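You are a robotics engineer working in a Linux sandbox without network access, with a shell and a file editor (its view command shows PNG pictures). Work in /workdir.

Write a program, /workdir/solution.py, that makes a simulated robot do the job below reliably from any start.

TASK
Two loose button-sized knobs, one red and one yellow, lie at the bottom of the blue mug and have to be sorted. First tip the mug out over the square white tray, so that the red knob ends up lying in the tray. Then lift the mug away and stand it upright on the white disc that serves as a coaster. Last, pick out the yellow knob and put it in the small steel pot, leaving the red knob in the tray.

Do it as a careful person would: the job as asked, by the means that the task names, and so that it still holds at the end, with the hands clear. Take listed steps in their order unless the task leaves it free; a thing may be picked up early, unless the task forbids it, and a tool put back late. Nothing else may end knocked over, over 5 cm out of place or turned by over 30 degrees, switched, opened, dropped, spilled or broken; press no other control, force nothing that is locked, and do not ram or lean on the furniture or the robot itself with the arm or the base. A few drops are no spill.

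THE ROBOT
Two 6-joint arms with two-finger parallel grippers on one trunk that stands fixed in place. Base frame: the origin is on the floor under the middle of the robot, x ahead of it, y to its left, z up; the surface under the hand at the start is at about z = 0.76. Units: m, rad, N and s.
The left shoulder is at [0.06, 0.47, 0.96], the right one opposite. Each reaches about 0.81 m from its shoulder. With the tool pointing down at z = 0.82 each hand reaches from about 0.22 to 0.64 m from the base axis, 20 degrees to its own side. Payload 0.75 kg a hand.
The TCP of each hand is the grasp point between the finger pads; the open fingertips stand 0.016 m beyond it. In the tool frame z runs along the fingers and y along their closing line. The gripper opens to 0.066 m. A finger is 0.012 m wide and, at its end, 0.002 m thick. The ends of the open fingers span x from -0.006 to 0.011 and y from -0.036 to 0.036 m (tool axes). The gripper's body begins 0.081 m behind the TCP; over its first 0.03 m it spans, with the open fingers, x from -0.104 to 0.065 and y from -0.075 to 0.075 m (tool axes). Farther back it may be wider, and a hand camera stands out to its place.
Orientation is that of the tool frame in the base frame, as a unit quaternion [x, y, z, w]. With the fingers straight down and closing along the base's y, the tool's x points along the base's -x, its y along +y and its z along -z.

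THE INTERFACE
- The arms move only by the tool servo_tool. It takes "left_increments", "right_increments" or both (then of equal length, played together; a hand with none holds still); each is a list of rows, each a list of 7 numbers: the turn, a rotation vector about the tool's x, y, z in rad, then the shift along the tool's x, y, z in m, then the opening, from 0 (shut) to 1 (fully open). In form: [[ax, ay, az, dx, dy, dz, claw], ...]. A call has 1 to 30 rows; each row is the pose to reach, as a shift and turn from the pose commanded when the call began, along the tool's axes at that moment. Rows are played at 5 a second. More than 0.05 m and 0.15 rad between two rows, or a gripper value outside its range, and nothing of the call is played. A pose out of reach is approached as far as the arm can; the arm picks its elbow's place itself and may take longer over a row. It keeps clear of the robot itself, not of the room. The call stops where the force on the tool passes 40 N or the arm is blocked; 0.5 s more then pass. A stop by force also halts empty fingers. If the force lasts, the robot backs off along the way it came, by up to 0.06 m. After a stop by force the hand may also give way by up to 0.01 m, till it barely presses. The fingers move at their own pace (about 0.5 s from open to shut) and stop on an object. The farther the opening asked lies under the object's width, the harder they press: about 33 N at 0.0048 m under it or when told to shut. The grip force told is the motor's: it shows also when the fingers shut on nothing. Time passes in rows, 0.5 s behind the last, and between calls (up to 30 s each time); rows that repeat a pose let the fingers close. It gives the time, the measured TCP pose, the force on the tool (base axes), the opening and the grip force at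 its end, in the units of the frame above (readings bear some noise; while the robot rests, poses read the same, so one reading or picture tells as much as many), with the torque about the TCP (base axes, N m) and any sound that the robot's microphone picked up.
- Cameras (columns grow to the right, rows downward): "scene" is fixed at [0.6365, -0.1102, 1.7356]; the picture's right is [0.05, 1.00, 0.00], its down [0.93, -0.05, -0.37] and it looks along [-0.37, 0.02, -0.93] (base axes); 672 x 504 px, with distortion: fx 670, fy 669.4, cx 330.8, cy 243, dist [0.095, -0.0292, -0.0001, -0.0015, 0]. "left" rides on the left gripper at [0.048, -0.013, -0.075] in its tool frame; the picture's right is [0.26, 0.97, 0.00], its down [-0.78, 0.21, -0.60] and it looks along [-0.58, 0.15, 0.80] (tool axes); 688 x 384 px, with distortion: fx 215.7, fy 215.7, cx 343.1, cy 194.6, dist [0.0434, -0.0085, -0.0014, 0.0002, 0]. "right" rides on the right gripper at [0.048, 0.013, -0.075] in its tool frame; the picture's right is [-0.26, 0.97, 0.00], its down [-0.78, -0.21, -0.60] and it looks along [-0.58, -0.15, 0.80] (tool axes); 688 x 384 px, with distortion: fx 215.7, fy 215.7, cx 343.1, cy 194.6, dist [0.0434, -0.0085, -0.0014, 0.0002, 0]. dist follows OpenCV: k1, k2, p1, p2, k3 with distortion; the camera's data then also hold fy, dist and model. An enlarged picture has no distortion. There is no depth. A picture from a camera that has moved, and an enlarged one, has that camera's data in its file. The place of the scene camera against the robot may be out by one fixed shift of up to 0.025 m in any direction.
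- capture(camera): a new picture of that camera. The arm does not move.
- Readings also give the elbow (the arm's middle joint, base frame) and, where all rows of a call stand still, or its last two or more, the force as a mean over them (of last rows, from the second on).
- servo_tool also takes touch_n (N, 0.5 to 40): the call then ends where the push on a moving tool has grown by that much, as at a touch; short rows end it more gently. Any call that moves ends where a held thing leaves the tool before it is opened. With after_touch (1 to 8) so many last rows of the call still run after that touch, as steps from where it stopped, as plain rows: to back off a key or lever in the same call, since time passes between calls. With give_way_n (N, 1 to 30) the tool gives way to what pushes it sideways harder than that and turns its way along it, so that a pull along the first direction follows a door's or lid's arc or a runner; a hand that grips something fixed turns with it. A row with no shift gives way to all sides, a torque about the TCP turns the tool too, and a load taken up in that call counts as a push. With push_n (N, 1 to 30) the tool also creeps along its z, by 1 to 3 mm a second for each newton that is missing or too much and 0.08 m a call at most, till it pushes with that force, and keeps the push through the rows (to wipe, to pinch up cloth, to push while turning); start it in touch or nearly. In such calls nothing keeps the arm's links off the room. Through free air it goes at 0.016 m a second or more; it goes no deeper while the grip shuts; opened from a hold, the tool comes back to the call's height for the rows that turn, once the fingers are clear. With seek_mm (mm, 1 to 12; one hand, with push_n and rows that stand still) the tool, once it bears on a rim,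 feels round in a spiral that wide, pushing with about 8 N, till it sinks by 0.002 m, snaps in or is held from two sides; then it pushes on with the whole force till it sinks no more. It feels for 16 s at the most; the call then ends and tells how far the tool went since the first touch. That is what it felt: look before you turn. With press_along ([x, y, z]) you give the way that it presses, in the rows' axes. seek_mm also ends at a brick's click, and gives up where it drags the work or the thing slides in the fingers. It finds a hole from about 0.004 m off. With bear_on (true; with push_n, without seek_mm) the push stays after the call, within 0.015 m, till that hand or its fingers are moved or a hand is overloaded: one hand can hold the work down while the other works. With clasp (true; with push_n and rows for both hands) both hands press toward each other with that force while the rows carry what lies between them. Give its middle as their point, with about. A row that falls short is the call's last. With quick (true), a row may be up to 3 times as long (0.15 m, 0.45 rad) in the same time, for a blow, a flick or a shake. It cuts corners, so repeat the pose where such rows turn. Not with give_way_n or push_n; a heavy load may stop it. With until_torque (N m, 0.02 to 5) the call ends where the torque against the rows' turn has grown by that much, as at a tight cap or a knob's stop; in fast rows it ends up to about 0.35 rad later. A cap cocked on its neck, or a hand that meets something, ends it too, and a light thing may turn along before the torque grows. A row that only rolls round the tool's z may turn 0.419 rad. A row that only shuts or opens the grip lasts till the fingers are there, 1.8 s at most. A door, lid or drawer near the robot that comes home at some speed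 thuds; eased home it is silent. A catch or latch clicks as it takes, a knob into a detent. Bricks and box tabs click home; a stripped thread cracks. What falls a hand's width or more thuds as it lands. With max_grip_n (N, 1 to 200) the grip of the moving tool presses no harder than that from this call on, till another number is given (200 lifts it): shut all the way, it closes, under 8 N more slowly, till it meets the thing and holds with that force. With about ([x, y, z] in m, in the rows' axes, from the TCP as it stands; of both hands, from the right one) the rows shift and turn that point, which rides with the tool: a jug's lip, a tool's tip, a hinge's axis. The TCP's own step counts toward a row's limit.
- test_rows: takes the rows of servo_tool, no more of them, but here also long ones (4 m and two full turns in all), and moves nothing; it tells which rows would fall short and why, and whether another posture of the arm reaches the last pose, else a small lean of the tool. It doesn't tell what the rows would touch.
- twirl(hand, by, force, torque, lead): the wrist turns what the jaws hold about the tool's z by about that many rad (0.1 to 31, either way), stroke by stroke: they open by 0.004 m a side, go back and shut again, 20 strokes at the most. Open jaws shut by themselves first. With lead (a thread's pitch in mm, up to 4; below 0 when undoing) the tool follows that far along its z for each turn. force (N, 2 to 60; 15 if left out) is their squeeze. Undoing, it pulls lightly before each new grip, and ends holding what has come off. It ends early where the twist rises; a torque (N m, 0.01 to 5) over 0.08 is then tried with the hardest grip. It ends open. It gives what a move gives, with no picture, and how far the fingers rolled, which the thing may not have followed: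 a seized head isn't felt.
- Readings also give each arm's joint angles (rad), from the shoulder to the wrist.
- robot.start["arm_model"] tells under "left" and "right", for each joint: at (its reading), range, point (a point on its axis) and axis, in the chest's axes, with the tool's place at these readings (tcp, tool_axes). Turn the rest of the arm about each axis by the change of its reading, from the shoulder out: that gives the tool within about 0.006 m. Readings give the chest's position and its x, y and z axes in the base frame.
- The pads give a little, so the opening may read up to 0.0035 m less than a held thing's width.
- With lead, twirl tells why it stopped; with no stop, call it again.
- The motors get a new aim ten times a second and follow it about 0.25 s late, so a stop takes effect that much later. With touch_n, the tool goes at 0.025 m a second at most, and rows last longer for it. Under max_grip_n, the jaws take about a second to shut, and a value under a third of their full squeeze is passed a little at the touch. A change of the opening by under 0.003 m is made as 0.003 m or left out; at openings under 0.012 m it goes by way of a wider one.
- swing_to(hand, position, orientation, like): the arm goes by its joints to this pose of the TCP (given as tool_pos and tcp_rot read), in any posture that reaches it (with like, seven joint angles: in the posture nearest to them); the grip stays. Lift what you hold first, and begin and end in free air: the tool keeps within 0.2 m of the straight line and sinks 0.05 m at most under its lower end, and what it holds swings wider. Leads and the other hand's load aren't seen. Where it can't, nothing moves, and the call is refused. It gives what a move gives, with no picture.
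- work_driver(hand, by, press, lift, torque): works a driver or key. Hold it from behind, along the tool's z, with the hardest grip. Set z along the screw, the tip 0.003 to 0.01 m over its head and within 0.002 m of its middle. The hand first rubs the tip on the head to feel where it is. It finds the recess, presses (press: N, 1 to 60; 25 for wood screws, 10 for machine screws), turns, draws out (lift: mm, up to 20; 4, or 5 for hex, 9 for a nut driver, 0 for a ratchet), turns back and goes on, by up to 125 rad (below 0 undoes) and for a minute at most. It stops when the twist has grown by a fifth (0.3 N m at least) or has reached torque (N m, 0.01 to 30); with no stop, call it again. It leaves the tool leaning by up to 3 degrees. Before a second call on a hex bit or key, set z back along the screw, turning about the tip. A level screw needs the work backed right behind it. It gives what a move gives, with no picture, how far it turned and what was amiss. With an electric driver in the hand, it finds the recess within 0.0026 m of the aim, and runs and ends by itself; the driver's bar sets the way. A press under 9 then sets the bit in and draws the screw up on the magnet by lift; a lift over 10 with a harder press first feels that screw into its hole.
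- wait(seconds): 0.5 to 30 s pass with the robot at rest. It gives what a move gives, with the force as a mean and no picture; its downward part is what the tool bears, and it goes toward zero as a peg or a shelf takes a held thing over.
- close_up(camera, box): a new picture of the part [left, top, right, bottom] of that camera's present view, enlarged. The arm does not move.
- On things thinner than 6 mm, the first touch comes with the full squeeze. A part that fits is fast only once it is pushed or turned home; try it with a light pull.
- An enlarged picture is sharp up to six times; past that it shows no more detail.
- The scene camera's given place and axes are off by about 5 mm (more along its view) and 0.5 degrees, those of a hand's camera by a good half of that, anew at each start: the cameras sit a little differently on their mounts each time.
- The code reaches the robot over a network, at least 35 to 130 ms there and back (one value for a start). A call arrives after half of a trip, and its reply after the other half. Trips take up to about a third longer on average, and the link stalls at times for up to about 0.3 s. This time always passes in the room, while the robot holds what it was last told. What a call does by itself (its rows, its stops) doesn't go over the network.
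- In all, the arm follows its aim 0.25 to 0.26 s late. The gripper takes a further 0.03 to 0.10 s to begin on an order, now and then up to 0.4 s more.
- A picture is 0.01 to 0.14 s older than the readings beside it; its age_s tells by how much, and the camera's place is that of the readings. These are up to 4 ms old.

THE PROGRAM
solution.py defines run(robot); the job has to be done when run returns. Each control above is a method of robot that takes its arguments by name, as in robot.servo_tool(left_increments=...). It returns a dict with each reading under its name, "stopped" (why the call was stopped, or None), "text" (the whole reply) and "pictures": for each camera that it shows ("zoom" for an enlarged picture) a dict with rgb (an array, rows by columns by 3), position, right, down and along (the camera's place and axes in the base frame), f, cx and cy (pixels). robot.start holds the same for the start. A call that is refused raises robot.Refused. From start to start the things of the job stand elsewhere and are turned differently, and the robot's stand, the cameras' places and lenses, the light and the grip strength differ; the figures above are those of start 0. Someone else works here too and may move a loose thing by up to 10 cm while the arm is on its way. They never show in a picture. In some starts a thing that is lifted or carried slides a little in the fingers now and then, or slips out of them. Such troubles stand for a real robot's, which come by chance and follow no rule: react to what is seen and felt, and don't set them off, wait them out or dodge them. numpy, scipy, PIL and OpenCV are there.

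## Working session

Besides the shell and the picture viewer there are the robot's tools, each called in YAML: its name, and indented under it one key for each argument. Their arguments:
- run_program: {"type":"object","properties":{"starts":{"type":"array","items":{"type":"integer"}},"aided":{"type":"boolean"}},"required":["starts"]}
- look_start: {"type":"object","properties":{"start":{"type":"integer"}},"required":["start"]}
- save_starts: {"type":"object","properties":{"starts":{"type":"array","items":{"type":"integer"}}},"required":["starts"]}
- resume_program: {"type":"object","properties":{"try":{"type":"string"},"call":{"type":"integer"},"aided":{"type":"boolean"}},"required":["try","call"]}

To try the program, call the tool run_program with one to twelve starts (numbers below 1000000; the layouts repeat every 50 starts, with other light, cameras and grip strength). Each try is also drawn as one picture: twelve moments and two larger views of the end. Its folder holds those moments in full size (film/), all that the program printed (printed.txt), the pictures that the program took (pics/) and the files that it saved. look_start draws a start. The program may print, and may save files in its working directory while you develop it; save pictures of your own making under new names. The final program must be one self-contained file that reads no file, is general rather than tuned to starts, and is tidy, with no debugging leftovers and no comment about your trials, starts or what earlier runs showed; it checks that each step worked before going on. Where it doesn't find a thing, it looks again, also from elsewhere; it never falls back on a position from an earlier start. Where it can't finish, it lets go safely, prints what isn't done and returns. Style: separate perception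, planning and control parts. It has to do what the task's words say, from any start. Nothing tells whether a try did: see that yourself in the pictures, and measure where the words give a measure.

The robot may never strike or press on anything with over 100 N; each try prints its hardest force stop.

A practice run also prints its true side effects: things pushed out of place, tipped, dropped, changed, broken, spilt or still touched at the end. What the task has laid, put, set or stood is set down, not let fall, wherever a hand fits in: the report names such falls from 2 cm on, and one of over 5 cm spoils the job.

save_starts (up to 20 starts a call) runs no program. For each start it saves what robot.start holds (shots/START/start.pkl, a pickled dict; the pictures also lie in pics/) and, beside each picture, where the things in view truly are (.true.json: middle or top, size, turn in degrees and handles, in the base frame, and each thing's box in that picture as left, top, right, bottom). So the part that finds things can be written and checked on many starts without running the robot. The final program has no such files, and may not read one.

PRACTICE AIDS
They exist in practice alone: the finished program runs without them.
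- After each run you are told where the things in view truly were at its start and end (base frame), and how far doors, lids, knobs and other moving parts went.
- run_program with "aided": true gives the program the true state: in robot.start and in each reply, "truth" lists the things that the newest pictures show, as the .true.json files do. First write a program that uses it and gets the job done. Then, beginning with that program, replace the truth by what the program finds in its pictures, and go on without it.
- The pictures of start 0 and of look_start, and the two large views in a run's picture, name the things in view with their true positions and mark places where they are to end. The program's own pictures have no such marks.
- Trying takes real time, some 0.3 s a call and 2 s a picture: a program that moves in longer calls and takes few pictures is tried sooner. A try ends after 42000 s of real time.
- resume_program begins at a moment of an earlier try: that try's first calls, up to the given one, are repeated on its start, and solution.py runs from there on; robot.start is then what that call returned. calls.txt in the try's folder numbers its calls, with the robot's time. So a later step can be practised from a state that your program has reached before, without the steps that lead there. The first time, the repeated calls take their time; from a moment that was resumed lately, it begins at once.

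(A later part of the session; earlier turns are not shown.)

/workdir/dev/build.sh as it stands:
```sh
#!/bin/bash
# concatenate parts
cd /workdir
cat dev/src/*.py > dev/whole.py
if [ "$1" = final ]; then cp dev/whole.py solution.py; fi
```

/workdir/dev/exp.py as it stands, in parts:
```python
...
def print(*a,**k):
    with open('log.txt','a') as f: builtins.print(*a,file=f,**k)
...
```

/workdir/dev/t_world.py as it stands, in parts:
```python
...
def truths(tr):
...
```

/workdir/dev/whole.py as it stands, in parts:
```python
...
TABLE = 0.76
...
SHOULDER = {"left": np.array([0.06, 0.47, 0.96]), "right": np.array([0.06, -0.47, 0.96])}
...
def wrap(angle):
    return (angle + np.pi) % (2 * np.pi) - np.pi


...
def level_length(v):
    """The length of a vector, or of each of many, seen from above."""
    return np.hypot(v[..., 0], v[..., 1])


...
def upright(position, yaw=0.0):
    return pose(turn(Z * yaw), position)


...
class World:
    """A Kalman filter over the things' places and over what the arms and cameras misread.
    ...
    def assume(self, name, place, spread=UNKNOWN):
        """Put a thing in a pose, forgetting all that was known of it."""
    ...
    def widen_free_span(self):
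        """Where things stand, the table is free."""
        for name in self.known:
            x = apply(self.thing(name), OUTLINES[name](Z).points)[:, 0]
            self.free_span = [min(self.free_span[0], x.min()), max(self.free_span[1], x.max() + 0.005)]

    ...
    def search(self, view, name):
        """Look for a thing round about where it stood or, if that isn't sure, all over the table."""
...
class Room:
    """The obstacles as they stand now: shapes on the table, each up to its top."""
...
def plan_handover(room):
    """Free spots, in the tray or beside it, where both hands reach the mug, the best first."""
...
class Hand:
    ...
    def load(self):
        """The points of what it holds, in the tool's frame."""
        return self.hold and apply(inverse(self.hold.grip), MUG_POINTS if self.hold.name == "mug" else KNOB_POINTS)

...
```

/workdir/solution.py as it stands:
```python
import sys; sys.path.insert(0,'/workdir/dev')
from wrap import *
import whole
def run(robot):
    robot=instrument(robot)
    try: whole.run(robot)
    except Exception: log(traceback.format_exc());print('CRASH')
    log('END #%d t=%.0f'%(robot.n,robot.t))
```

```bash
cd /workdir; grep -E '^ +l (follow|settle)' runs/038_start20*/log.txt | sed -E 's/ +/ /g; s/err \[[^]]*\]//' | sed -n '6,30p' | cut -c1-130; ls runs/038_start20*; sed -n '104,112p' runs/038_start20*/calls.txt | cut -c1-250
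```

```text
 l follow #48 at [ 0.305 -0.022 1.022]  1.3° q [ 1.2 0.5 1. -0.2 1.4 0.8] w 65.9 F 25
 l follow #50 at [0.23 0.32 1.17]  1.4° q [ 0.8 -0.5 1.7 -0. 1.8 0.4] w 65.9 F 10
 l follow #78 at [0.336 0.014 1.005]  1.4° q [ 1. 0.4 1.3 0.1 1.2 -0. ] w 65.9 F 20
 l follow #82 at [ 0.292 -0.019 1.022]  1.3° q [ 1.2 0.5 1. -0.2 1.4 0.8] w 65.9 F 26
 l follow #84 at [0.23 0.32 1.17]  1.5° q [ 0.8 -0.5 1.7 -0. 1.8 0.4] w 65.9 F 10
 l follow #88 at [0.336 0.014 1.005]  1.4° q [ 1. 0.3 1.3 0.1 1.2 -0. ] w 65.9 F 19
 l follow #90 at [ 0.361 -0.027 0.913]  1.5° q [ 1. 1. 0.4 0.1 1.7 -1.6] w 34.0 F 31
 l settle x1 #91 at [ 0.361 -0.027 0.913]  0.2° q [ 1. 1. 0.4 0.1 1.7 -1.6] w 34.0 F 12
 l follow #93 at [ 0.361 -0.027 0.888]  0.6° q [ 1. 1. 0.6 0.1 1.6 -1.6] w 34.0 F 39
 l settle x3 #96 at [ 0.361 -0.027 0.888]  0.4° q [ 1. 1. 0.6 0.1 1.6 -1.6] w 34.0 F 33
 l follow #98 at [ 0.362 -0.027 0.888]  0.1° q [ 1. 1. 0.5 0.1 1.7 -1.6] w 34.0 F 34
 l follow #99 at [ 0.362 -0.027 0.838]  0.4° q [ 1. 1. 0.7 0.1 1.5 -1.6] w 34.0 F 23
 l follow #101 at [ 0.362 -0.027 0.868]  0.5° q [ 1. 1. 0.6 0.1 1.6 -1.6] w 5.0 F 12
 l follow #106 FAILED at [ 0.363 -0.025 0.891]  71.0° q [ 1. 1. 0.6 0.1 1.6 -0.1] w 5.0 F 20
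 l follow #111 FAILED at [ 0.362 -0.024 0.891]  4.4° q [1. 0.9 0.6 0.1 1.6 1. ] w 5.0 F 18
 l follow #115 at [ 0.353 -0.033 0.866]  1.1° q [ 1. 1. 0.6 0.1 1.5 -1.4] w 5.0 F 13
 l follow #118 at [ 0.353 -0.032 0.866]  0.5° q [ 1. 1. 0.6 0.1 1.5 -1.4] w 5.0 F 4
 l settle x1 #119 at [ 0.353 -0.032 0.866]  0.4° q [ 1. 1. 0.7 0.1 1.5 -1.4] w 5.0 F 2
 l follow #120 at [ 0.353 -0.032 0.851]  0.6° q [ 1. 1. 0.7 0.1 1.5 -1.4] w 5.0 F 15
 l follow #121 at [ 0.352 -0.033 0.833]  1.5° q [ 1. 1. 0.7 0.1 1.4 -1.4] w 5.0 F 8
 l follow #124 at [ 0.356 -0.033 0.917]  1.6° q [ 1. 0.9 0.6 0.1 1.6 -1.4] w 34.2 F 10
 l follow #125 at [0.23 0.32 1.17]  1.4° q [ 0.8 -0.5 1.7 -0. 1.8 0.4] w 65.9 F 8
calls.txt
film
film.png
log.txt
looks.pkl
pics
printed.txt
solution.py
104 175.8 s servo_tool
105 177.9 s servo_tool
106 179.8 s servo_tool
107 179.8 s capture
108 180.0 s capture
109 184.0 s servo_tool
110 185.3 s servo_tool
111 187.5 s servo_tool
112 187.5 s capture
```

```bash
cd /workdir; cat > dev/fstat.py <<'E'
import re,glob,numpy as np
rows=[]
for f in glob.glob('/workdir/runs/0[23]*/log.txt'):
    for l in open(f):
        m=re.search(r'^ +([lr]) (follow|settle x\d) #\d+ +(FAILED)? *at \[([^\]]*)\].* q \[([^\]]*)\] w ([\d.]+) F (\d+)',l)
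        if m: rows.append([m[1]=='l',*map(float,m[4].split()),*map(float,m[5].split()),float(m[6]),float(m[7])])
R=np.array(rows);print(R.shape)
for lo in np.arange(.3,2.0,.1):
    s=R[np.abs(R[:,6]-lo)<.01]
    if len(s): print('%.1f n=%4d  med %.0f p90 %.0f p99 %.0f max %.0f'%(lo,len(s),*np.percentile(s[:,-1],[50,90,99,100])))
E
python3 dev/fstat.py; grep -l 'passed its limit' runs/0[23]*/log.txt | while read f; do echo $f $(grep -c 'passed its limit' $f); done
```

```text
(7510, 12)
0.4 n=   3  med 12 p90 27 p99 31 max 31
0.5 n=  16  med 31 p90 34 p99 37 max 37
0.6 n= 155  med 32 p90 35 p99 38 max 40
0.7 n= 151  med 30 p90 34 p99 38 max 39
0.8 n= 336  med 28 p90 33 p99 37 max 37
0.9 n= 483  med 14 p90 30 p99 33 max 36
1.0 n= 698  med 19 p90 28 p99 32 max 35
1.1 n= 645  med 19 p90 26 p99 30 max 31
1.2 n= 607  med 13 p90 24 p99 28 max 31
1.3 n= 501  med 13 p90 23 p99 27 max 28
1.4 n= 429  med 15 p90 22 p99 25 max 28
1.5 n= 558  med 14 p90 20 p99 25 max 28
1.6 n= 412  med 10 p90 18 p99 22 max 24
1.7 n=1338  med 9 p90 14 p99 19 max 27
1.8 n= 306  med 7 p90 17 p99 20 max 21
1.9 n= 203  med 8 p90 15 p99 20 max 22
runs/021_start54/log.txt 4
runs/025_start61/log.txt 2
runs/031_start54/log.txt 1
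runs/032_start100/log.txt 1
runs/038_start20/log.txt 6
```

save_starts:
  starts: [20,21,22,23,24,25,26,27,28,29]

```text
shots/20: start.pkl, pics/000_scene.true.json, pics/000_right.true.json, pics/000_left.true.json
shots/21: start.pkl, pics/000_scene.true.json, pics/000_right.true.json, pics/000_left.true.json
shots/22: start.pkl, pics/000_scene.true.json, pics/000_right.true.json, pics/000_left.true.json
shots/23: start.pkl, pics/000_scene.true.json, pics/000_right.true.json, pics/000_left.true.json
shots/24: start.pkl, pics/000_scene.true.json, pics/000_right.true.json, pics/000_left.true.json
shots/25: start.pkl, pics/000_scene.true.json, pics/000_right.true.json, pics/000_left.true.json
shots/26: start.pkl, pics/000_scene.true.json, pics/000_right.true.json, pics/000_left.true.json
shots/27: start.pkl, pics/000_scene.true.json, pics/000_right.true.json, pics/000_left.true.json
shots/28: start.pkl, pics/000_scene.true.json, pics/000_right.true.json, pics/000_left.true.json
shots/29: start.pkl, pics/000_scene.true.json, pics/000_right.true.json, pics/000_left.true.json
```

```bash
cd /workdir; cat dev/t_world.py | head -40; grep -n "class World" -A175 dev/src/b_view.py | head -260
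```

```text
import sys,pickle,time; sys.path.insert(0,'/workdir/dev')
from whole import *
np.set_printoptions(precision=4,suppress=True,linewidth=200)
def reading(w,side):
    return Reading(side,np.delete(w[side+'_joint angles'],2),pose(Rotation.from_quat(w[side+'_tcp_rot']).as_matrix(),w[side+'_tool_pos']),w[side+'_width'])
def truths(tr):
    o={}
    for t in tr:
        if 'centre' not in t: continue
        n={'mug':'mug','badge tub':'tray','blank disc':'disc','cleaning pot':'pot'}.get(t['name'])
        if n:
            c=np.array(t['centre'][:2]);y=np.radians(t['yaw'])
            if n=='mug': c=c-0.019*heading(y)[:2]
            o[n]=np.r_[c,y]
    return o
def draw(W,v,seen):
    im=np.ascontiguousarray((v.rgb*(0.6+0.4*v.clear[...,None])).astype(np.uint8));cam=W.camera(v)
    for n in W.known:
        o=placed(W.outline(n,apply(inverse(W.thing(n)),cam[:3,3]),W.state),W.thing(n))
        for p in v.project(o.points,cam):
            if np.abs(p).max()<3000: cv2.circle(im,tuple(int(a) for a in p*16),16,(0,255,0) if n in seen else (255,0,0),-1,cv2.LINE_AA,4)
    return im
def err(W,T):
    s=''
    for n in('tray','disc','pot','mug'):
        if n in W.known and n in T:
            e=W.state[W.slots[n]]-T[n];a=wrap(e[2]) if n=='mug' else wrap(4*e[2])/4 if n=='tray' else 0
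            s+=' %s %5.1f %5.1f'%(n,e[0]*1e3,e[1]*1e3)+(' %5.1f°'%np.degrees(a) if n in('mug','tray') else '')
    return s
if __name__=='__main__':
  for d in sys.argv[1:]:
    log=pickle.load(open(d+'/log.pkl','rb'));T={}
    for s,w,c in log: T={**truths(c['truth']),**T}
    W=World();ims=[];print(d)
    for s,w,c in log:
        t0=time.time();v=View(c['pictures'][s],None if s=='scene' else reading(w,s))
        seen=W.observe(v,[n for n in OUTLINES if n not in W.known])
        print('  %5s %.1fs %-28s'%(s,time.time()-t0,','.join(sorted(seen))),err(W,T))
        ims.append(cv2.resize(draw(W,v,seen),(688,440)))
    while len(ims)%3: ims.append(ims[0]*0)
497:class World:
498-    """A Kalman filter over the things' places and over what the arms and cameras misread.
499-
500-    A thing has x, y and yaw. A fallen mug also has a `lean`: a level rotation vector, and its foot's height.
501-    Each arm has joint offsets, a shift of its foot, a misplacement of its camera, and a `drift`:
502-    the rest of its error, which holds only near the posture in which it was seen.
503-    """
504-
505-    DRIFT = np.r_[np.full(3, 0.006), np.full(3, 0.002)]
506-    UNKNOWN = np.array([0.05, 0.05, 0.5])
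507-    LEAN = np.array([0.2, 0.2, 0.01])
508-
509-    def __init__(self):
510-        spreads = {"scene": np.r_[np.full(3, 0.01), np.full(3, 0.015)], **{name: self.UNKNOWN for name in OUTLINES}}
511-        spreads["lean"] = self.LEAN
512-        for side in SHOULDER:
513-            spreads[side, "joints"] = np.array([0.02, 0.015, 0.015, 0.05, 0.035, 0.05])
514-            spreads[side, "foot"] = np.full(3, 0.003)
515-            spreads[side, "mount"] = np.r_[np.full(3, 0.005), np.full(3, 0.003)]
516-            spreads[side, "drift"] = self.DRIFT
517-        ends = np.cumsum([len(s) for s in spreads.values()])
518-        self.slots = {key: np.arange(end - len(s), end) for (key, s), end in zip(spreads.items(), ends)}
519-        self.state = np.zeros(ends[-1])
520-        self.covariance = np.diag(np.concatenate(list(spreads.values())) ** 2)
521-        self.known = set()
522-        # The cameras that have seen each thing at its present place.
523-        self.witnesses = {name: set() for name in OUTLINES}
524-        self.handle_known = False
525-        # Whether the mug may have fallen over, and the evidence that its ends have then been told apart rightly.
526-        self.mug_handled, self.mouth_evidence = False, 0.0
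527-        # The knobs that lie in the open, in the tray or on the table.
528-        self.knobs = []
529-        # From where to where in x the table is known to be there and free of devices.
530-        self.free_span = [np.inf, -np.inf]
531-        self.seen_from = {side: np.zeros(6) for side in SHOULDER}
532-
533-    # ---- what the estimate says ----
534-
535-    def thing(self, name, state=None):
536-        state = self.state if state is None else state
537-        x, y, yaw = state[self.slots[name]]
538-        if name == "mug" and self.mug_fallen:
539-            *lean, height = state[self.slots["lean"]]
540-            return pose(turn([*lean, 0]) @ turn(Z * yaw), [x, y, height])
541-        return upright([x, y, self.level([x, y]) if name == "mug" else TABLE], yaw)
542-
543-    @property
544-    def mug_fallen(self):
545-        return bool(self.state[self.slots["lean"]].any())
546-
547-    def place(self, name):
548-        return self.thing(name)[:3, 3]
549-
550-    def confirmed(self, name):
551-        """Whether two cameras have seen a thing at its present place."""
552-        return name in self.known and len(self.witnesses[name]) > 1
553-
554-    def in_tray(self, point):
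555-        x, y, yaw = self.state[self.slots["tray"]]
556-        offset = (point[0] - x + 1j * (point[1] - y)) * np.exp(-1j * yaw)
557-        return "tray" in self.known and max(abs(offset.real), abs(offset.imag)) < TRAY_HALF
558-
559-    def on_disc(self, point):
560-        return "disc" in self.known and level_length(point[:2] - self.place("disc")[:2]) < DISC_RADIUS
561-
562-    def level(self, point):
563-        """The height of the surface under a point."""
564-        return TABLE + TRAY_FLOOR * self.in_tray(point) + DISC_HEIGHT * self.on_disc(point)
565-
566-    def inside(self, name):
567-        """The area within the tray, the pot or the mug."""
568-        axis = np.arange(-0.108, 0.109, 0.003)
569-        grid = np.array([(x, y, 0) for x in axis for y in axis])
570-        if name == "tray":
571-            spots = grid + TRAY_FLOOR * Z
572-            border = np.array([(x, y, TRAY_HEIGHT) for x in (-0.117, 0.117) for y in (-0.117, 0.117)])
573-        else:
574-            floor, top = (POT_FLOOR, POT_HEIGHT) if name == "pot" else (MUG_FLOOR, MUG_HEIGHT)
575-            spots = grid[level_length(grid) < RADII[name] - 0.011] + floor * Z
576-            border = ring(RADII[name] - 0.003, top, 24)[0]
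577-        place = self.thing(name)
578-        return Area(apply(place, spots), apply(place, border), self.screens() if name == "tray" else [])
579-
580-    def screens(self):
581-        """Points round the mug and round the pot."""
582-        bodies = {"mug": MUG_POINTS, "pot": POT_POINTS}
583-        return [apply(self.thing(name), body) for name, body in bodies.items() if name in self.known]
584-
585-    def on_table(self, middle, half):
586-        """A square area of the bare table."""
587-        axis = np.arange(-half, half, 0.003)
588-        spots = np.array([(middle[0] + x, middle[1] + y, TABLE) for x in axis for y in axis])
589-        bare = np.abs(apply(inverse(self.thing("tray")), spots)[:, :2]).max(axis=1) > TRAY_HALF + 0.007
590-        for name in self.known & {"mug", "pot"}:
591-            bare &= level_length(spots - self.place(name)) > RADII[name] + 0.007
592-        corners = np.array([(x, y, 0) for x in (-1, 1) for y in (-1, 1)]) * (half + 0.02)
593-        return Area(spots[bare & (spots[:, 0] < self.free_span[1])], corners + [*middle[:2], TABLE], self.screens())
594-
595-    def around(self, knob):
596-        """The area close round a knob."""
597-        area = self.inside("tray") if self.in_tray(knob.centre) else self.on_table(knob.centre, 0.04)
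598-        return area._replace(spots=area.spots[np.linalg.norm(area.spots - knob.centre, axis=1) < 0.04], least_fit=0.42)
599-
600-    def drift_share(self, side, joints):
601-        return np.exp(-(np.linalg.norm(joints - self.seen_from[side]) / 1.0) ** 2)
602-
603-    def true_tool(self, side, joints, state=None):
604-        state = self.state if state is None else state
605-        tool = shifted(tool_at(side, joints + state[self.slots[side, "joints"]]), state[self.slots[side, "foot"]])
606-        return nudged(tool, self.drift_share(side, joints) * state[self.slots[side, "drift"]])
607-
608-    def joints_for(self, side, tool, near):
609-        """The joint readings, nearest to `near`, at which the tool truly has this pose; None if out of reach."""
610-        offsets = self.state[self.slots[side, "joints"]]
611-        joints = near
612-        for _ in range(2):
613-            drift = self.drift_share(side, joints) * self.state[self.slots[side, "drift"]]
614-            options = postures(side, shifted(nudged(tool, -drift), -self.state[self.slots[side, "foot"]]))
615-            if not options:
616-                return None
617-            joints = min((near + wrap(q - offsets - near) for q in options), key=lambda q: np.abs(q - near).sum())
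618-        return joints
619-
620-    def camera(self, view, state=None):
621-        state = self.state if state is None else state
622-        if view.reading is None:
623-            return nudged(view.camera, state[self.slots["scene"]])
624-        return self.true_tool(*view.reading[:2], state) @ self.mount(view, state)
625-
626-    def mount(self, view, state=None):
627-        """A hand camera's pose in its tool's frame."""
628-        state = self.state if state is None else state
629-        return nudged(inverse(view.reading.tool) @ view.camera, state[self.slots[view.reading.side, "mount"]])
630-
631-    # ---- changing the estimate ----
632-
633-    def reset(self, slots, values, spreads):
634-        self.state[slots] = values
635-        self.covariance[slots, :] = self.covariance[:, slots] = 0
636-        self.covariance[slots, slots] = np.square(spreads)
637-
638-    def assume(self, name, place, spread=UNKNOWN):
639-        """Put a thing in a pose, forgetting all that was known of it."""
640-        lean = unit(np.cross(Z, place[:3, 2])) * np.arccos(min(1.0, place[2, 2]))
641-        if name == "mug":
642-            self.mouth_evidence *= self.thing(name)[:2, 2] @ place[:2, 2]
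643-            self.reset(self.slots["lean"], [*lean[:2], place[2, 3]] if np.linalg.norm(lean) > 0.1 else 0, self.LEAN)
644-        self.reset(self.slots[name], [*place[:2, 3], bearing(turn(-lean) @ place[:3, 0])], spread)
645-        self.known.add(name)
646-        self.witnesses[name] = set()
647-
648-    def widen_free_span(self):
649-        """Where things stand, the table is free."""
650-        for name in self.known:
651-            x = apply(self.thing(name), OUTLINES[name](Z).points)[:, 0]
652-            self.free_span = [min(self.free_span[0], x.min()), max(self.free_span[1], x.max() + 0.005)]
653-
654-    def age(self, view):
655-        """Let the drift fade with the change of posture, and allow that the things have crept."""
656-        for name in self.known:
657-            self.covariance[self.slots[name], self.slots[name]] += np.square([0.001, 0.001, 0.008])
658-        if view.reading is not None:
659-            side, joints = view.reading[:2]
660-            slots, share = self.slots[side, "drift"], self.drift_share(side, joints)
661-            self.state[slots] *= share
662-            self.covariance[slots, :] *= share
663-            self.covariance[:, slots] *= share
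664-            self.covariance[slots, slots] += (1.02 - share ** 2) * self.DRIFT ** 2
665-            self.seen_from[side] = joints
666-
667-    def outline(self, name, eye, state):
668-        """A thing's outline for an eye in its own frame, without what the mug or the pot hides of it."""
669-        place = self.thing(name, state)
670-        if name == "mug" and self.mug_fallen:
671-            return fallen_mug_outline(eye)
672-        outline = mug_mouth_outline() if name == "mug" and place[2, 3] > TABLE else OUTLINES[name](eye)
```

```bash
cd /workdir; dev/build.sh; cat > dev/layouts.py <<'E'
import sys,json,glob; sys.path.insert(0,'/workdir/dev')
from t_world import *
def layout(s):
    T={}
    for f in sorted(glob.glob('/workdir/shots/%d/pics/*.true.json'%s)):
        j=json.load(open(f)); j=j if isinstance(j,list) else j.get('things',j)
        T.update(truths(j))
    return T
def world_of(T):
    W=World()
    for n in('tray','disc','pot','mug'):
        if n in T: W.assume(n,upright([*T[n][:2],TABLE],T[n][2]))
    W.widen_free_span();return W
if __name__=='__main__':
    for s in range(30):
        T=layout(s);W=world_of(T)
        sp=plan_handover(Room(W,without=['mug']))[0]
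        print(s,*['%s %.3f %.3f'%(n,*T[n][:2])+(' %3.0f'%np.degrees(wrap(4*T[n][2])/4) if n=='tray' else '') for n in('tray','disc','pot','mug') if n in T],'span',np.round(W.free_span,2),'spot',sp[:2].round(2),'L %.2f R %.2f'%tuple(level_length(sp-x) for x in SHOULDER.values()))
E
python3 dev/layouts.py
```

```text
0 tray 0.402 -0.071   8 disc 0.480 0.170 pot 0.357 0.151 mug 0.440 -0.355 span [0.27 0.54] spot [ 0.36 -0.04] L 0.59 R 0.52
1 tray 0.370 -0.040   0 disc 0.430 0.170 pot 0.303 0.218 mug 0.404 -0.305 span [0.25 0.5 ] spot [ 0.33 -0.  ] L 0.54 R 0.54
2 tray 0.370 -0.090   0 disc 0.430 0.120 pot 0.331 0.274 mug 0.332 -0.310 span [0.25 0.5 ] spot [ 0.33 -0.05] L 0.59 R 0.50
3 tray 0.355 -0.048  -3 disc 0.430 0.241 pot 0.273 0.147 mug 0.460 -0.326 span [0.23 0.5 ] spot [ 0.32 -0.01] L 0.55 R 0.53
4 tray 0.351 -0.062  -7 disc 0.427 0.210 pot 0.301 0.151 mug 0.348 -0.352 span [0.22 0.49] spot [ 0.32 -0.02] L 0.55 R 0.52
5 tray 0.377 -0.121  -3 disc 0.415 0.156 pot 0.273 0.186 mug 0.330 -0.323 span [0.23 0.51] spot [0.28 0.07] L 0.46 R 0.58
6 tray 0.371 -0.072   2 disc 0.430 0.170 pot 0.310 0.291 mug 0.342 -0.308 span [0.25 0.5 ] spot [ 0.33 -0.03] L 0.57 R 0.52
7 tray 0.367 -0.096  -1 disc 0.430 0.170 pot 0.333 0.298 mug 0.358 -0.287 span [0.24 0.49] spot [ 0.33 -0.06] L 0.59 R 0.49
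8 tray 0.348 -0.047  19 disc 0.430 0.220 pot 0.293 0.218 mug 0.464 -0.268 span [0.2  0.51] spot [ 0.31 -0.02] L 0.55 R 0.51
9 tray 0.359 -0.031  -2 disc 0.430 0.220 pot 0.306 0.251 mug 0.466 -0.246 span [0.23 0.51] spot [ 0.33 -0.  ] L 0.54 R 0.54
10 tray 0.356 -0.048  -7 disc 0.419 0.176 pot 0.289 0.312 mug 0.381 -0.332 span [0.22 0.49] spot [ 0.33 -0.01] L 0.55 R 0.53
11 tray 0.420 -0.040   0 disc 0.480 0.170 pot 0.366 0.314 mug 0.465 -0.382 span [0.3  0.55] spot [ 0.38 -0.  ] L 0.57 R 0.57
12 tray 0.390 -0.047  -6 disc 0.480 0.170 pot 0.334 0.188 mug 0.506 -0.235 span [0.26 0.55] spot [ 0.36 -0.01] L 0.57 R 0.55
13 tray 0.370 0.060   0 disc 0.430 0.270 pot 0.279 0.389 mug 0.366 -0.174 span [0.23 0.5 ] spot [0.34 0.03] L 0.52 R 0.57
14 tray 0.370 0.010   0 disc 0.430 0.220 pot 0.310 0.201 mug 0.385 -0.213 span [0.25 0.5 ] spot [0.34 0.01] L 0.54 R 0.56
15 tray 0.334 -0.100   7 disc 0.430 0.170 pot 0.306 0.270 mug 0.370 -0.319 span [0.2  0.49] spot [0.28 0.09] L 0.44 R 0.60
16 tray 0.372 -0.130  -7 disc 0.430 0.120 pot 0.265 0.217 mug 0.455 -0.332 span [0.22 0.51] spot [0.28 0.08] L 0.45 R 0.59
17 tray 0.338 -0.046  13 disc 0.430 0.270 pot 0.309 0.312 mug 0.436 -0.297 span [0.2  0.49] spot [ 0.3  -0.02] L 0.55 R 0.51
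18 tray 0.370 -0.040   0 disc 0.430 0.170 pot 0.302 0.155 mug 0.375 -0.292 span [0.25 0.5 ] spot [ 0.33 -0.  ] L 0.54 R 0.54
19 tray 0.370 -0.040   0 disc 0.423 0.221 pot 0.293 0.214 mug 0.467 -0.346 span [0.25 0.51] spot [ 0.33 -0.  ] L 0.54 R 0.54
20 tray 0.426 -0.106   4 disc 0.477 0.142 pot 0.334 0.161 mug 0.454 -0.385 span [0.29 0.56] spot [0.33 0.06] L 0.49 R 0.59
21 tray 0.324 0.020   5 disc 0.430 0.220 pot 0.276 0.351 mug 0.337 -0.214 span [0.19 0.49] spot [0.29 0.01] L 0.51 R 0.53
22 tray 0.329 -0.114  -4 disc 0.430 0.120 pot 0.278 0.126 mug 0.336 -0.363 span [0.2  0.49] spot [ 0.29 -0.07] L 0.59 R 0.46
23 tray 0.341 0.050  -7 disc 0.430 0.270 pot 0.276 0.376 mug 0.318 -0.161 span [0.21 0.49] spot [0.31 0.02] L 0.51 R 0.55
24 tray 0.356 -0.104  -1 disc 0.430 0.120 pot 0.299 0.223 mug 0.418 -0.440 span [0.23 0.49] spot [0.28 0.09] L 0.44 R 0.60
25 tray 0.320 -0.051  -4 disc 0.422 0.165 pot 0.278 0.312 mug 0.429 -0.318 span [0.19 0.49] spot [ 0.29 -0.02] L 0.54 R 0.51
26 tray 0.346 0.018  -3 disc 0.422 0.254 pot 0.282 0.292 mug 0.421 -0.244 span [0.22 0.49] spot [0.31 0.01] L 0.52 R 0.54
27 tray 0.333 -0.066  -2 disc 0.430 0.120 pot 0.303 0.235 mug 0.408 -0.272 span [0.21 0.49] spot [ 0.3  -0.03] L 0.55 R 0.50
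28 tray 0.370 0.060   0 disc 0.430 0.270 pot 0.307 0.307 mug 0.360 -0.164 span [0.25 0.5 ] spot [0.34 0.03] L 0.52 R 0.57
29 tray 0.370 0.010   0 disc 0.430 0.220 pot 0.324 0.362 mug 0.411 -0.290 span [0.25 0.5 ] spot [0.34 0.01] L 0.54 R 0.56
```

View /workdir/shots/20/pics/000_scene.png

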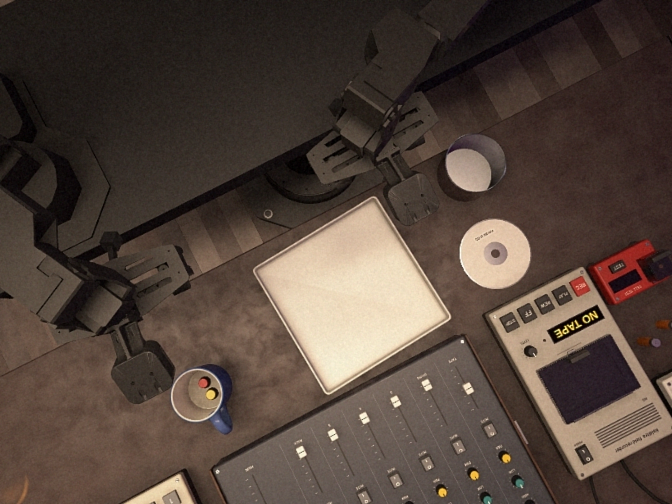

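```bash
cd /workdir; d=$(ls -d runs/037_start22*); ls $d/pics | grep png | tr '\n' ' ' | cut -c1-1500; echo; cat $d/printed.txt | head -20; awk '$4=="capture"||$4=="close_up"{printf "%s:%s ",$1,$2}' $d/calls.txt | cut -c1-1200
```

```text
000_left.png 000_right.png 000_scene.png 003_scene.png 004_right.png 005_left.png 008_right.png 010_left.png 011_scene.png 012_scene.png 016_left.png 017_scene.png 018_left.png 023_right.png 025_right.png 029_right.png 031_right.png 038_scene.png 039_right.png 043_scene.png 044_right.png 055_left.png 060_left.png 062_left.png 068_scene.png 069_left.png 074_left.png 077_left.png 079_left.png 084_left.png 086_left.png 093_scene.png 094_right.png 095_left.png 097_scene.png 098_left.png 110_scene.png 111_left.png 115_scene.png 116_left.png 120_scene.png 121_left.png 125_scene.png 126_left.png 130_scene.png 131_left.png 135_scene.png 136_left.png 140_scene.png 141_left.png 146_right.png 147_zoom.png 148_scene.png 149_left.png 161_left.png 162_left.png 164_scene.png 165_right.png 166_zoom.png 167_left.png 168_zoom.png 169_scene.png 170_zoom.png 175_left.png 176_zoom.png 186_scene.png 187_scene.png 188_right.png 191_left.png 201_scene.png 202_right.png 203_zoom.png 204_left.png 205_zoom.png 206_scene.png 207_zoom.png 209_left.png 211_left.png 212_zoom.png 

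Trying again: the mug slipped from the fingers.
Trying again: the left arm can't get there.
Trying again: the left arm can't get there.
Trying again: the left arm can't get there.
Trying again: the left arm can't get there.
Trying again: the left arm can't get there.
Trying again: the left arm can't get there.
3:5.1 4:7.8 5:8.8 7:11.4 9:13.4 10:13.7 11:14.0 14:21.9 15:22.0 16:22.6 19:34.2 21:38.0 24:41.8 26:43.1 32:50.2 33:50.5 36:60.2 37:60.4 46:78.5 50:83.8 52:85.3 57:91.6 58:91.8 62:105.1 64:108.4 66:112.4 70:117.6 72:118.9 78:126.2 79:126.6 80:126.8 82:132.5 83:132.7 92:160.8 93:161.0 97:165.2 98:165.4 102:169.6 103:169.8 107:173.9 108:174.1 112:178.3 113:178.5 117:182.9 118:183.1 122:187.6 123:187.7 127:198.3 128:198.7 129:199.1 130:199.2 141:213.9 142:214.2 144:218.6 145:218.8 146:219.1 147:219.3 148:220.2 149:220.4 150:220.8 155:231.0 156:231.2 165:242.1 166:242.5 167:243.0 170:248.8 179:264.4 180:264.6 181:264.9 182:265.1 183:265.5 184:265.7 185:265.9 187:269.6 189:272.2 190:272.5 
```

```bash
cd /workdir; d=$(ls -d runs/037_start22*); python3 - <<E
import cv2,numpy as np
ims=[]
for n in '017_scene 038_scene 043_scene 044_right 055_left 068_scene 093_scene 110_scene 148_scene'.split():
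    im=cv2.imread('$d/pics/'+n+'.png');im=cv2.resize(im,(520,380));im=(255*(im/255.)**.7).astype(np.uint8);cv2.putText(im,n,(5,20),0,.7,(0,255,0),2);ims.append(im)
cv2.imwrite('/tmp/m.png',np.vstack([np.hstack(ims[i:i+3]) for i in(0,3,6)]))
E
```

```text
(no output)
```

View /tmp/m.png

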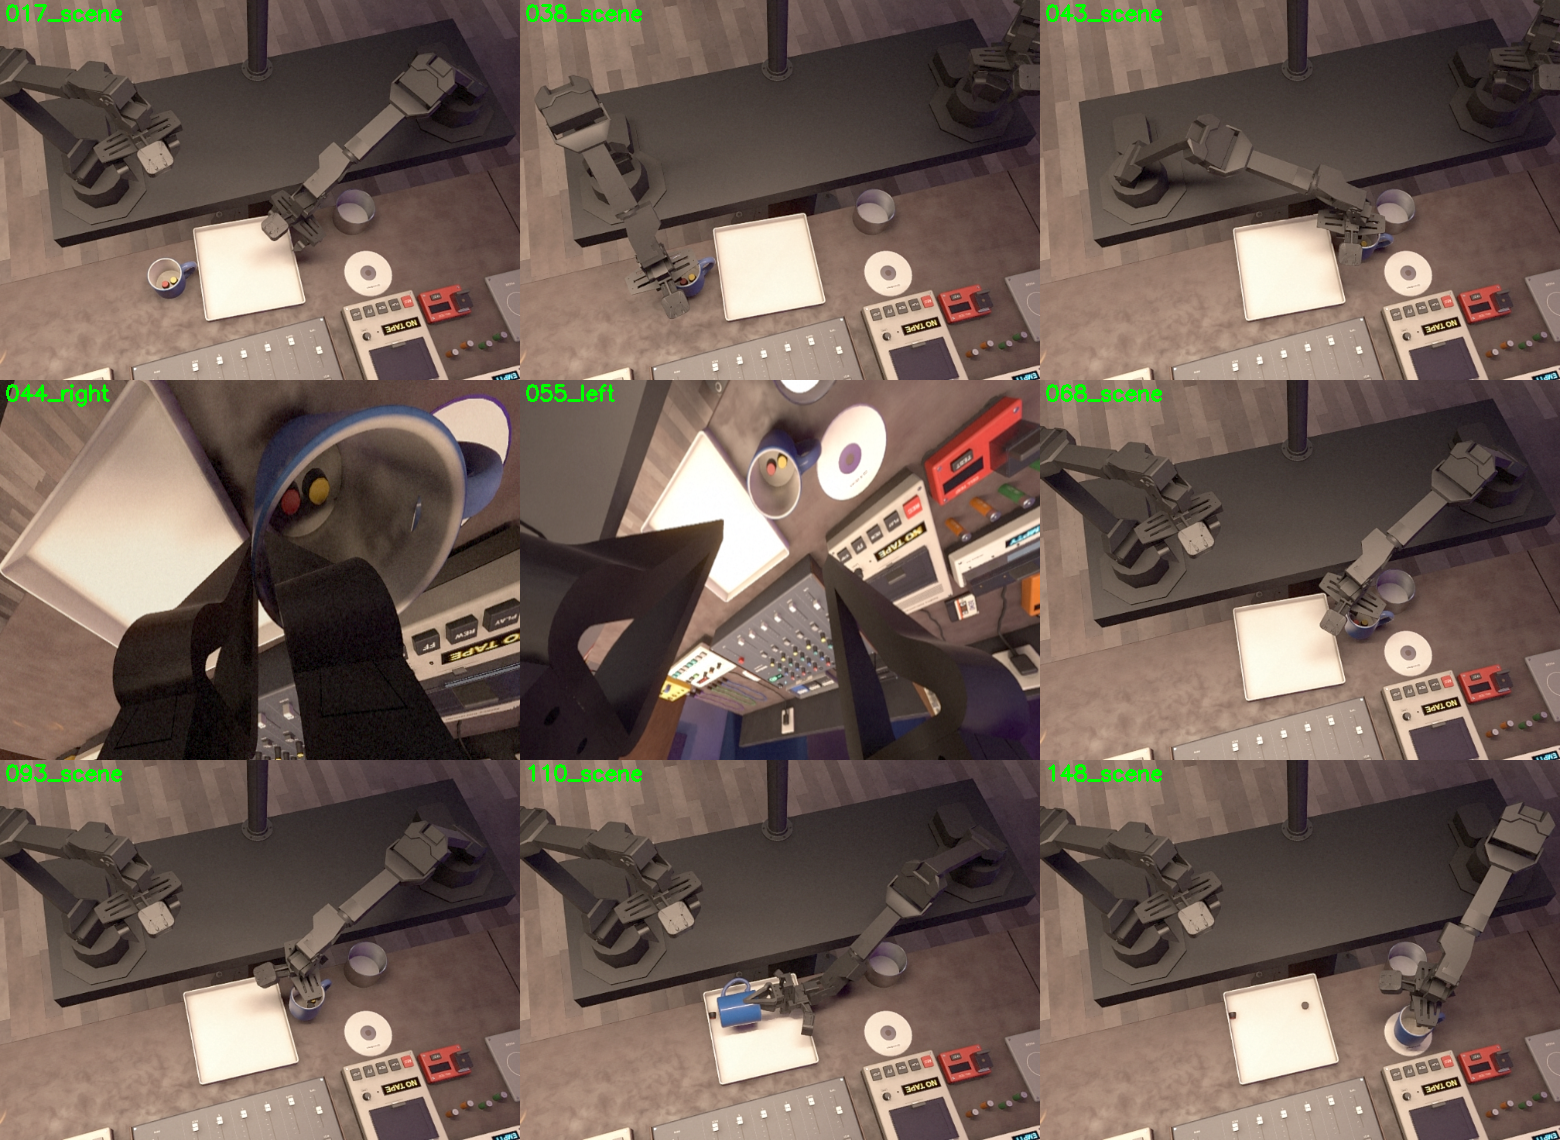

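```bash
cd /workdir; d=$(ls -d runs/037_start22*); sed -n '50,70p' $d/calls.txt | tr '\n' ';'; python3 - <<E
import cv2,numpy as np
ims=[]
for n in '062_left 069_left 074_left 077_left 079_left 086_left'.split():
    im=cv2.imread('$d/pics/'+n+'.png');im=cv2.resize(im,(600,335));im=(255*(im/255.)**.7).astype(np.uint8);cv2.putText(im,n,(5,20),0,.7,(0,255,0),2);ims.append(im)
cv2.imwrite('/tmp/m.png',np.vstack([np.hstack(ims[i:i+2]) for i in(0,2,4)]))
E
```

```text
50 83.8 s capture;51 85.2 s servo_tool;52 85.3 s capture;53 86.6 s servo_tool;54 88.4 s servo_tool;55 89.8 s servo_tool;56 91.5 s servo_tool;57 91.6 s capture;58 91.8 s capture;59 95.3 s servo_tool;60 100.6 s servo_tool;61 105.0 s servo_tool;62 105.1 s capture;63 108.3 s servo_tool;64 108.4 s capture;65 112.3 s servo_tool;66 112.4 s capture;67 115.5 s servo_tool;68 116.5 s servo_tool;69 117.5 s servo_tool;70 117.6 s capture;
```

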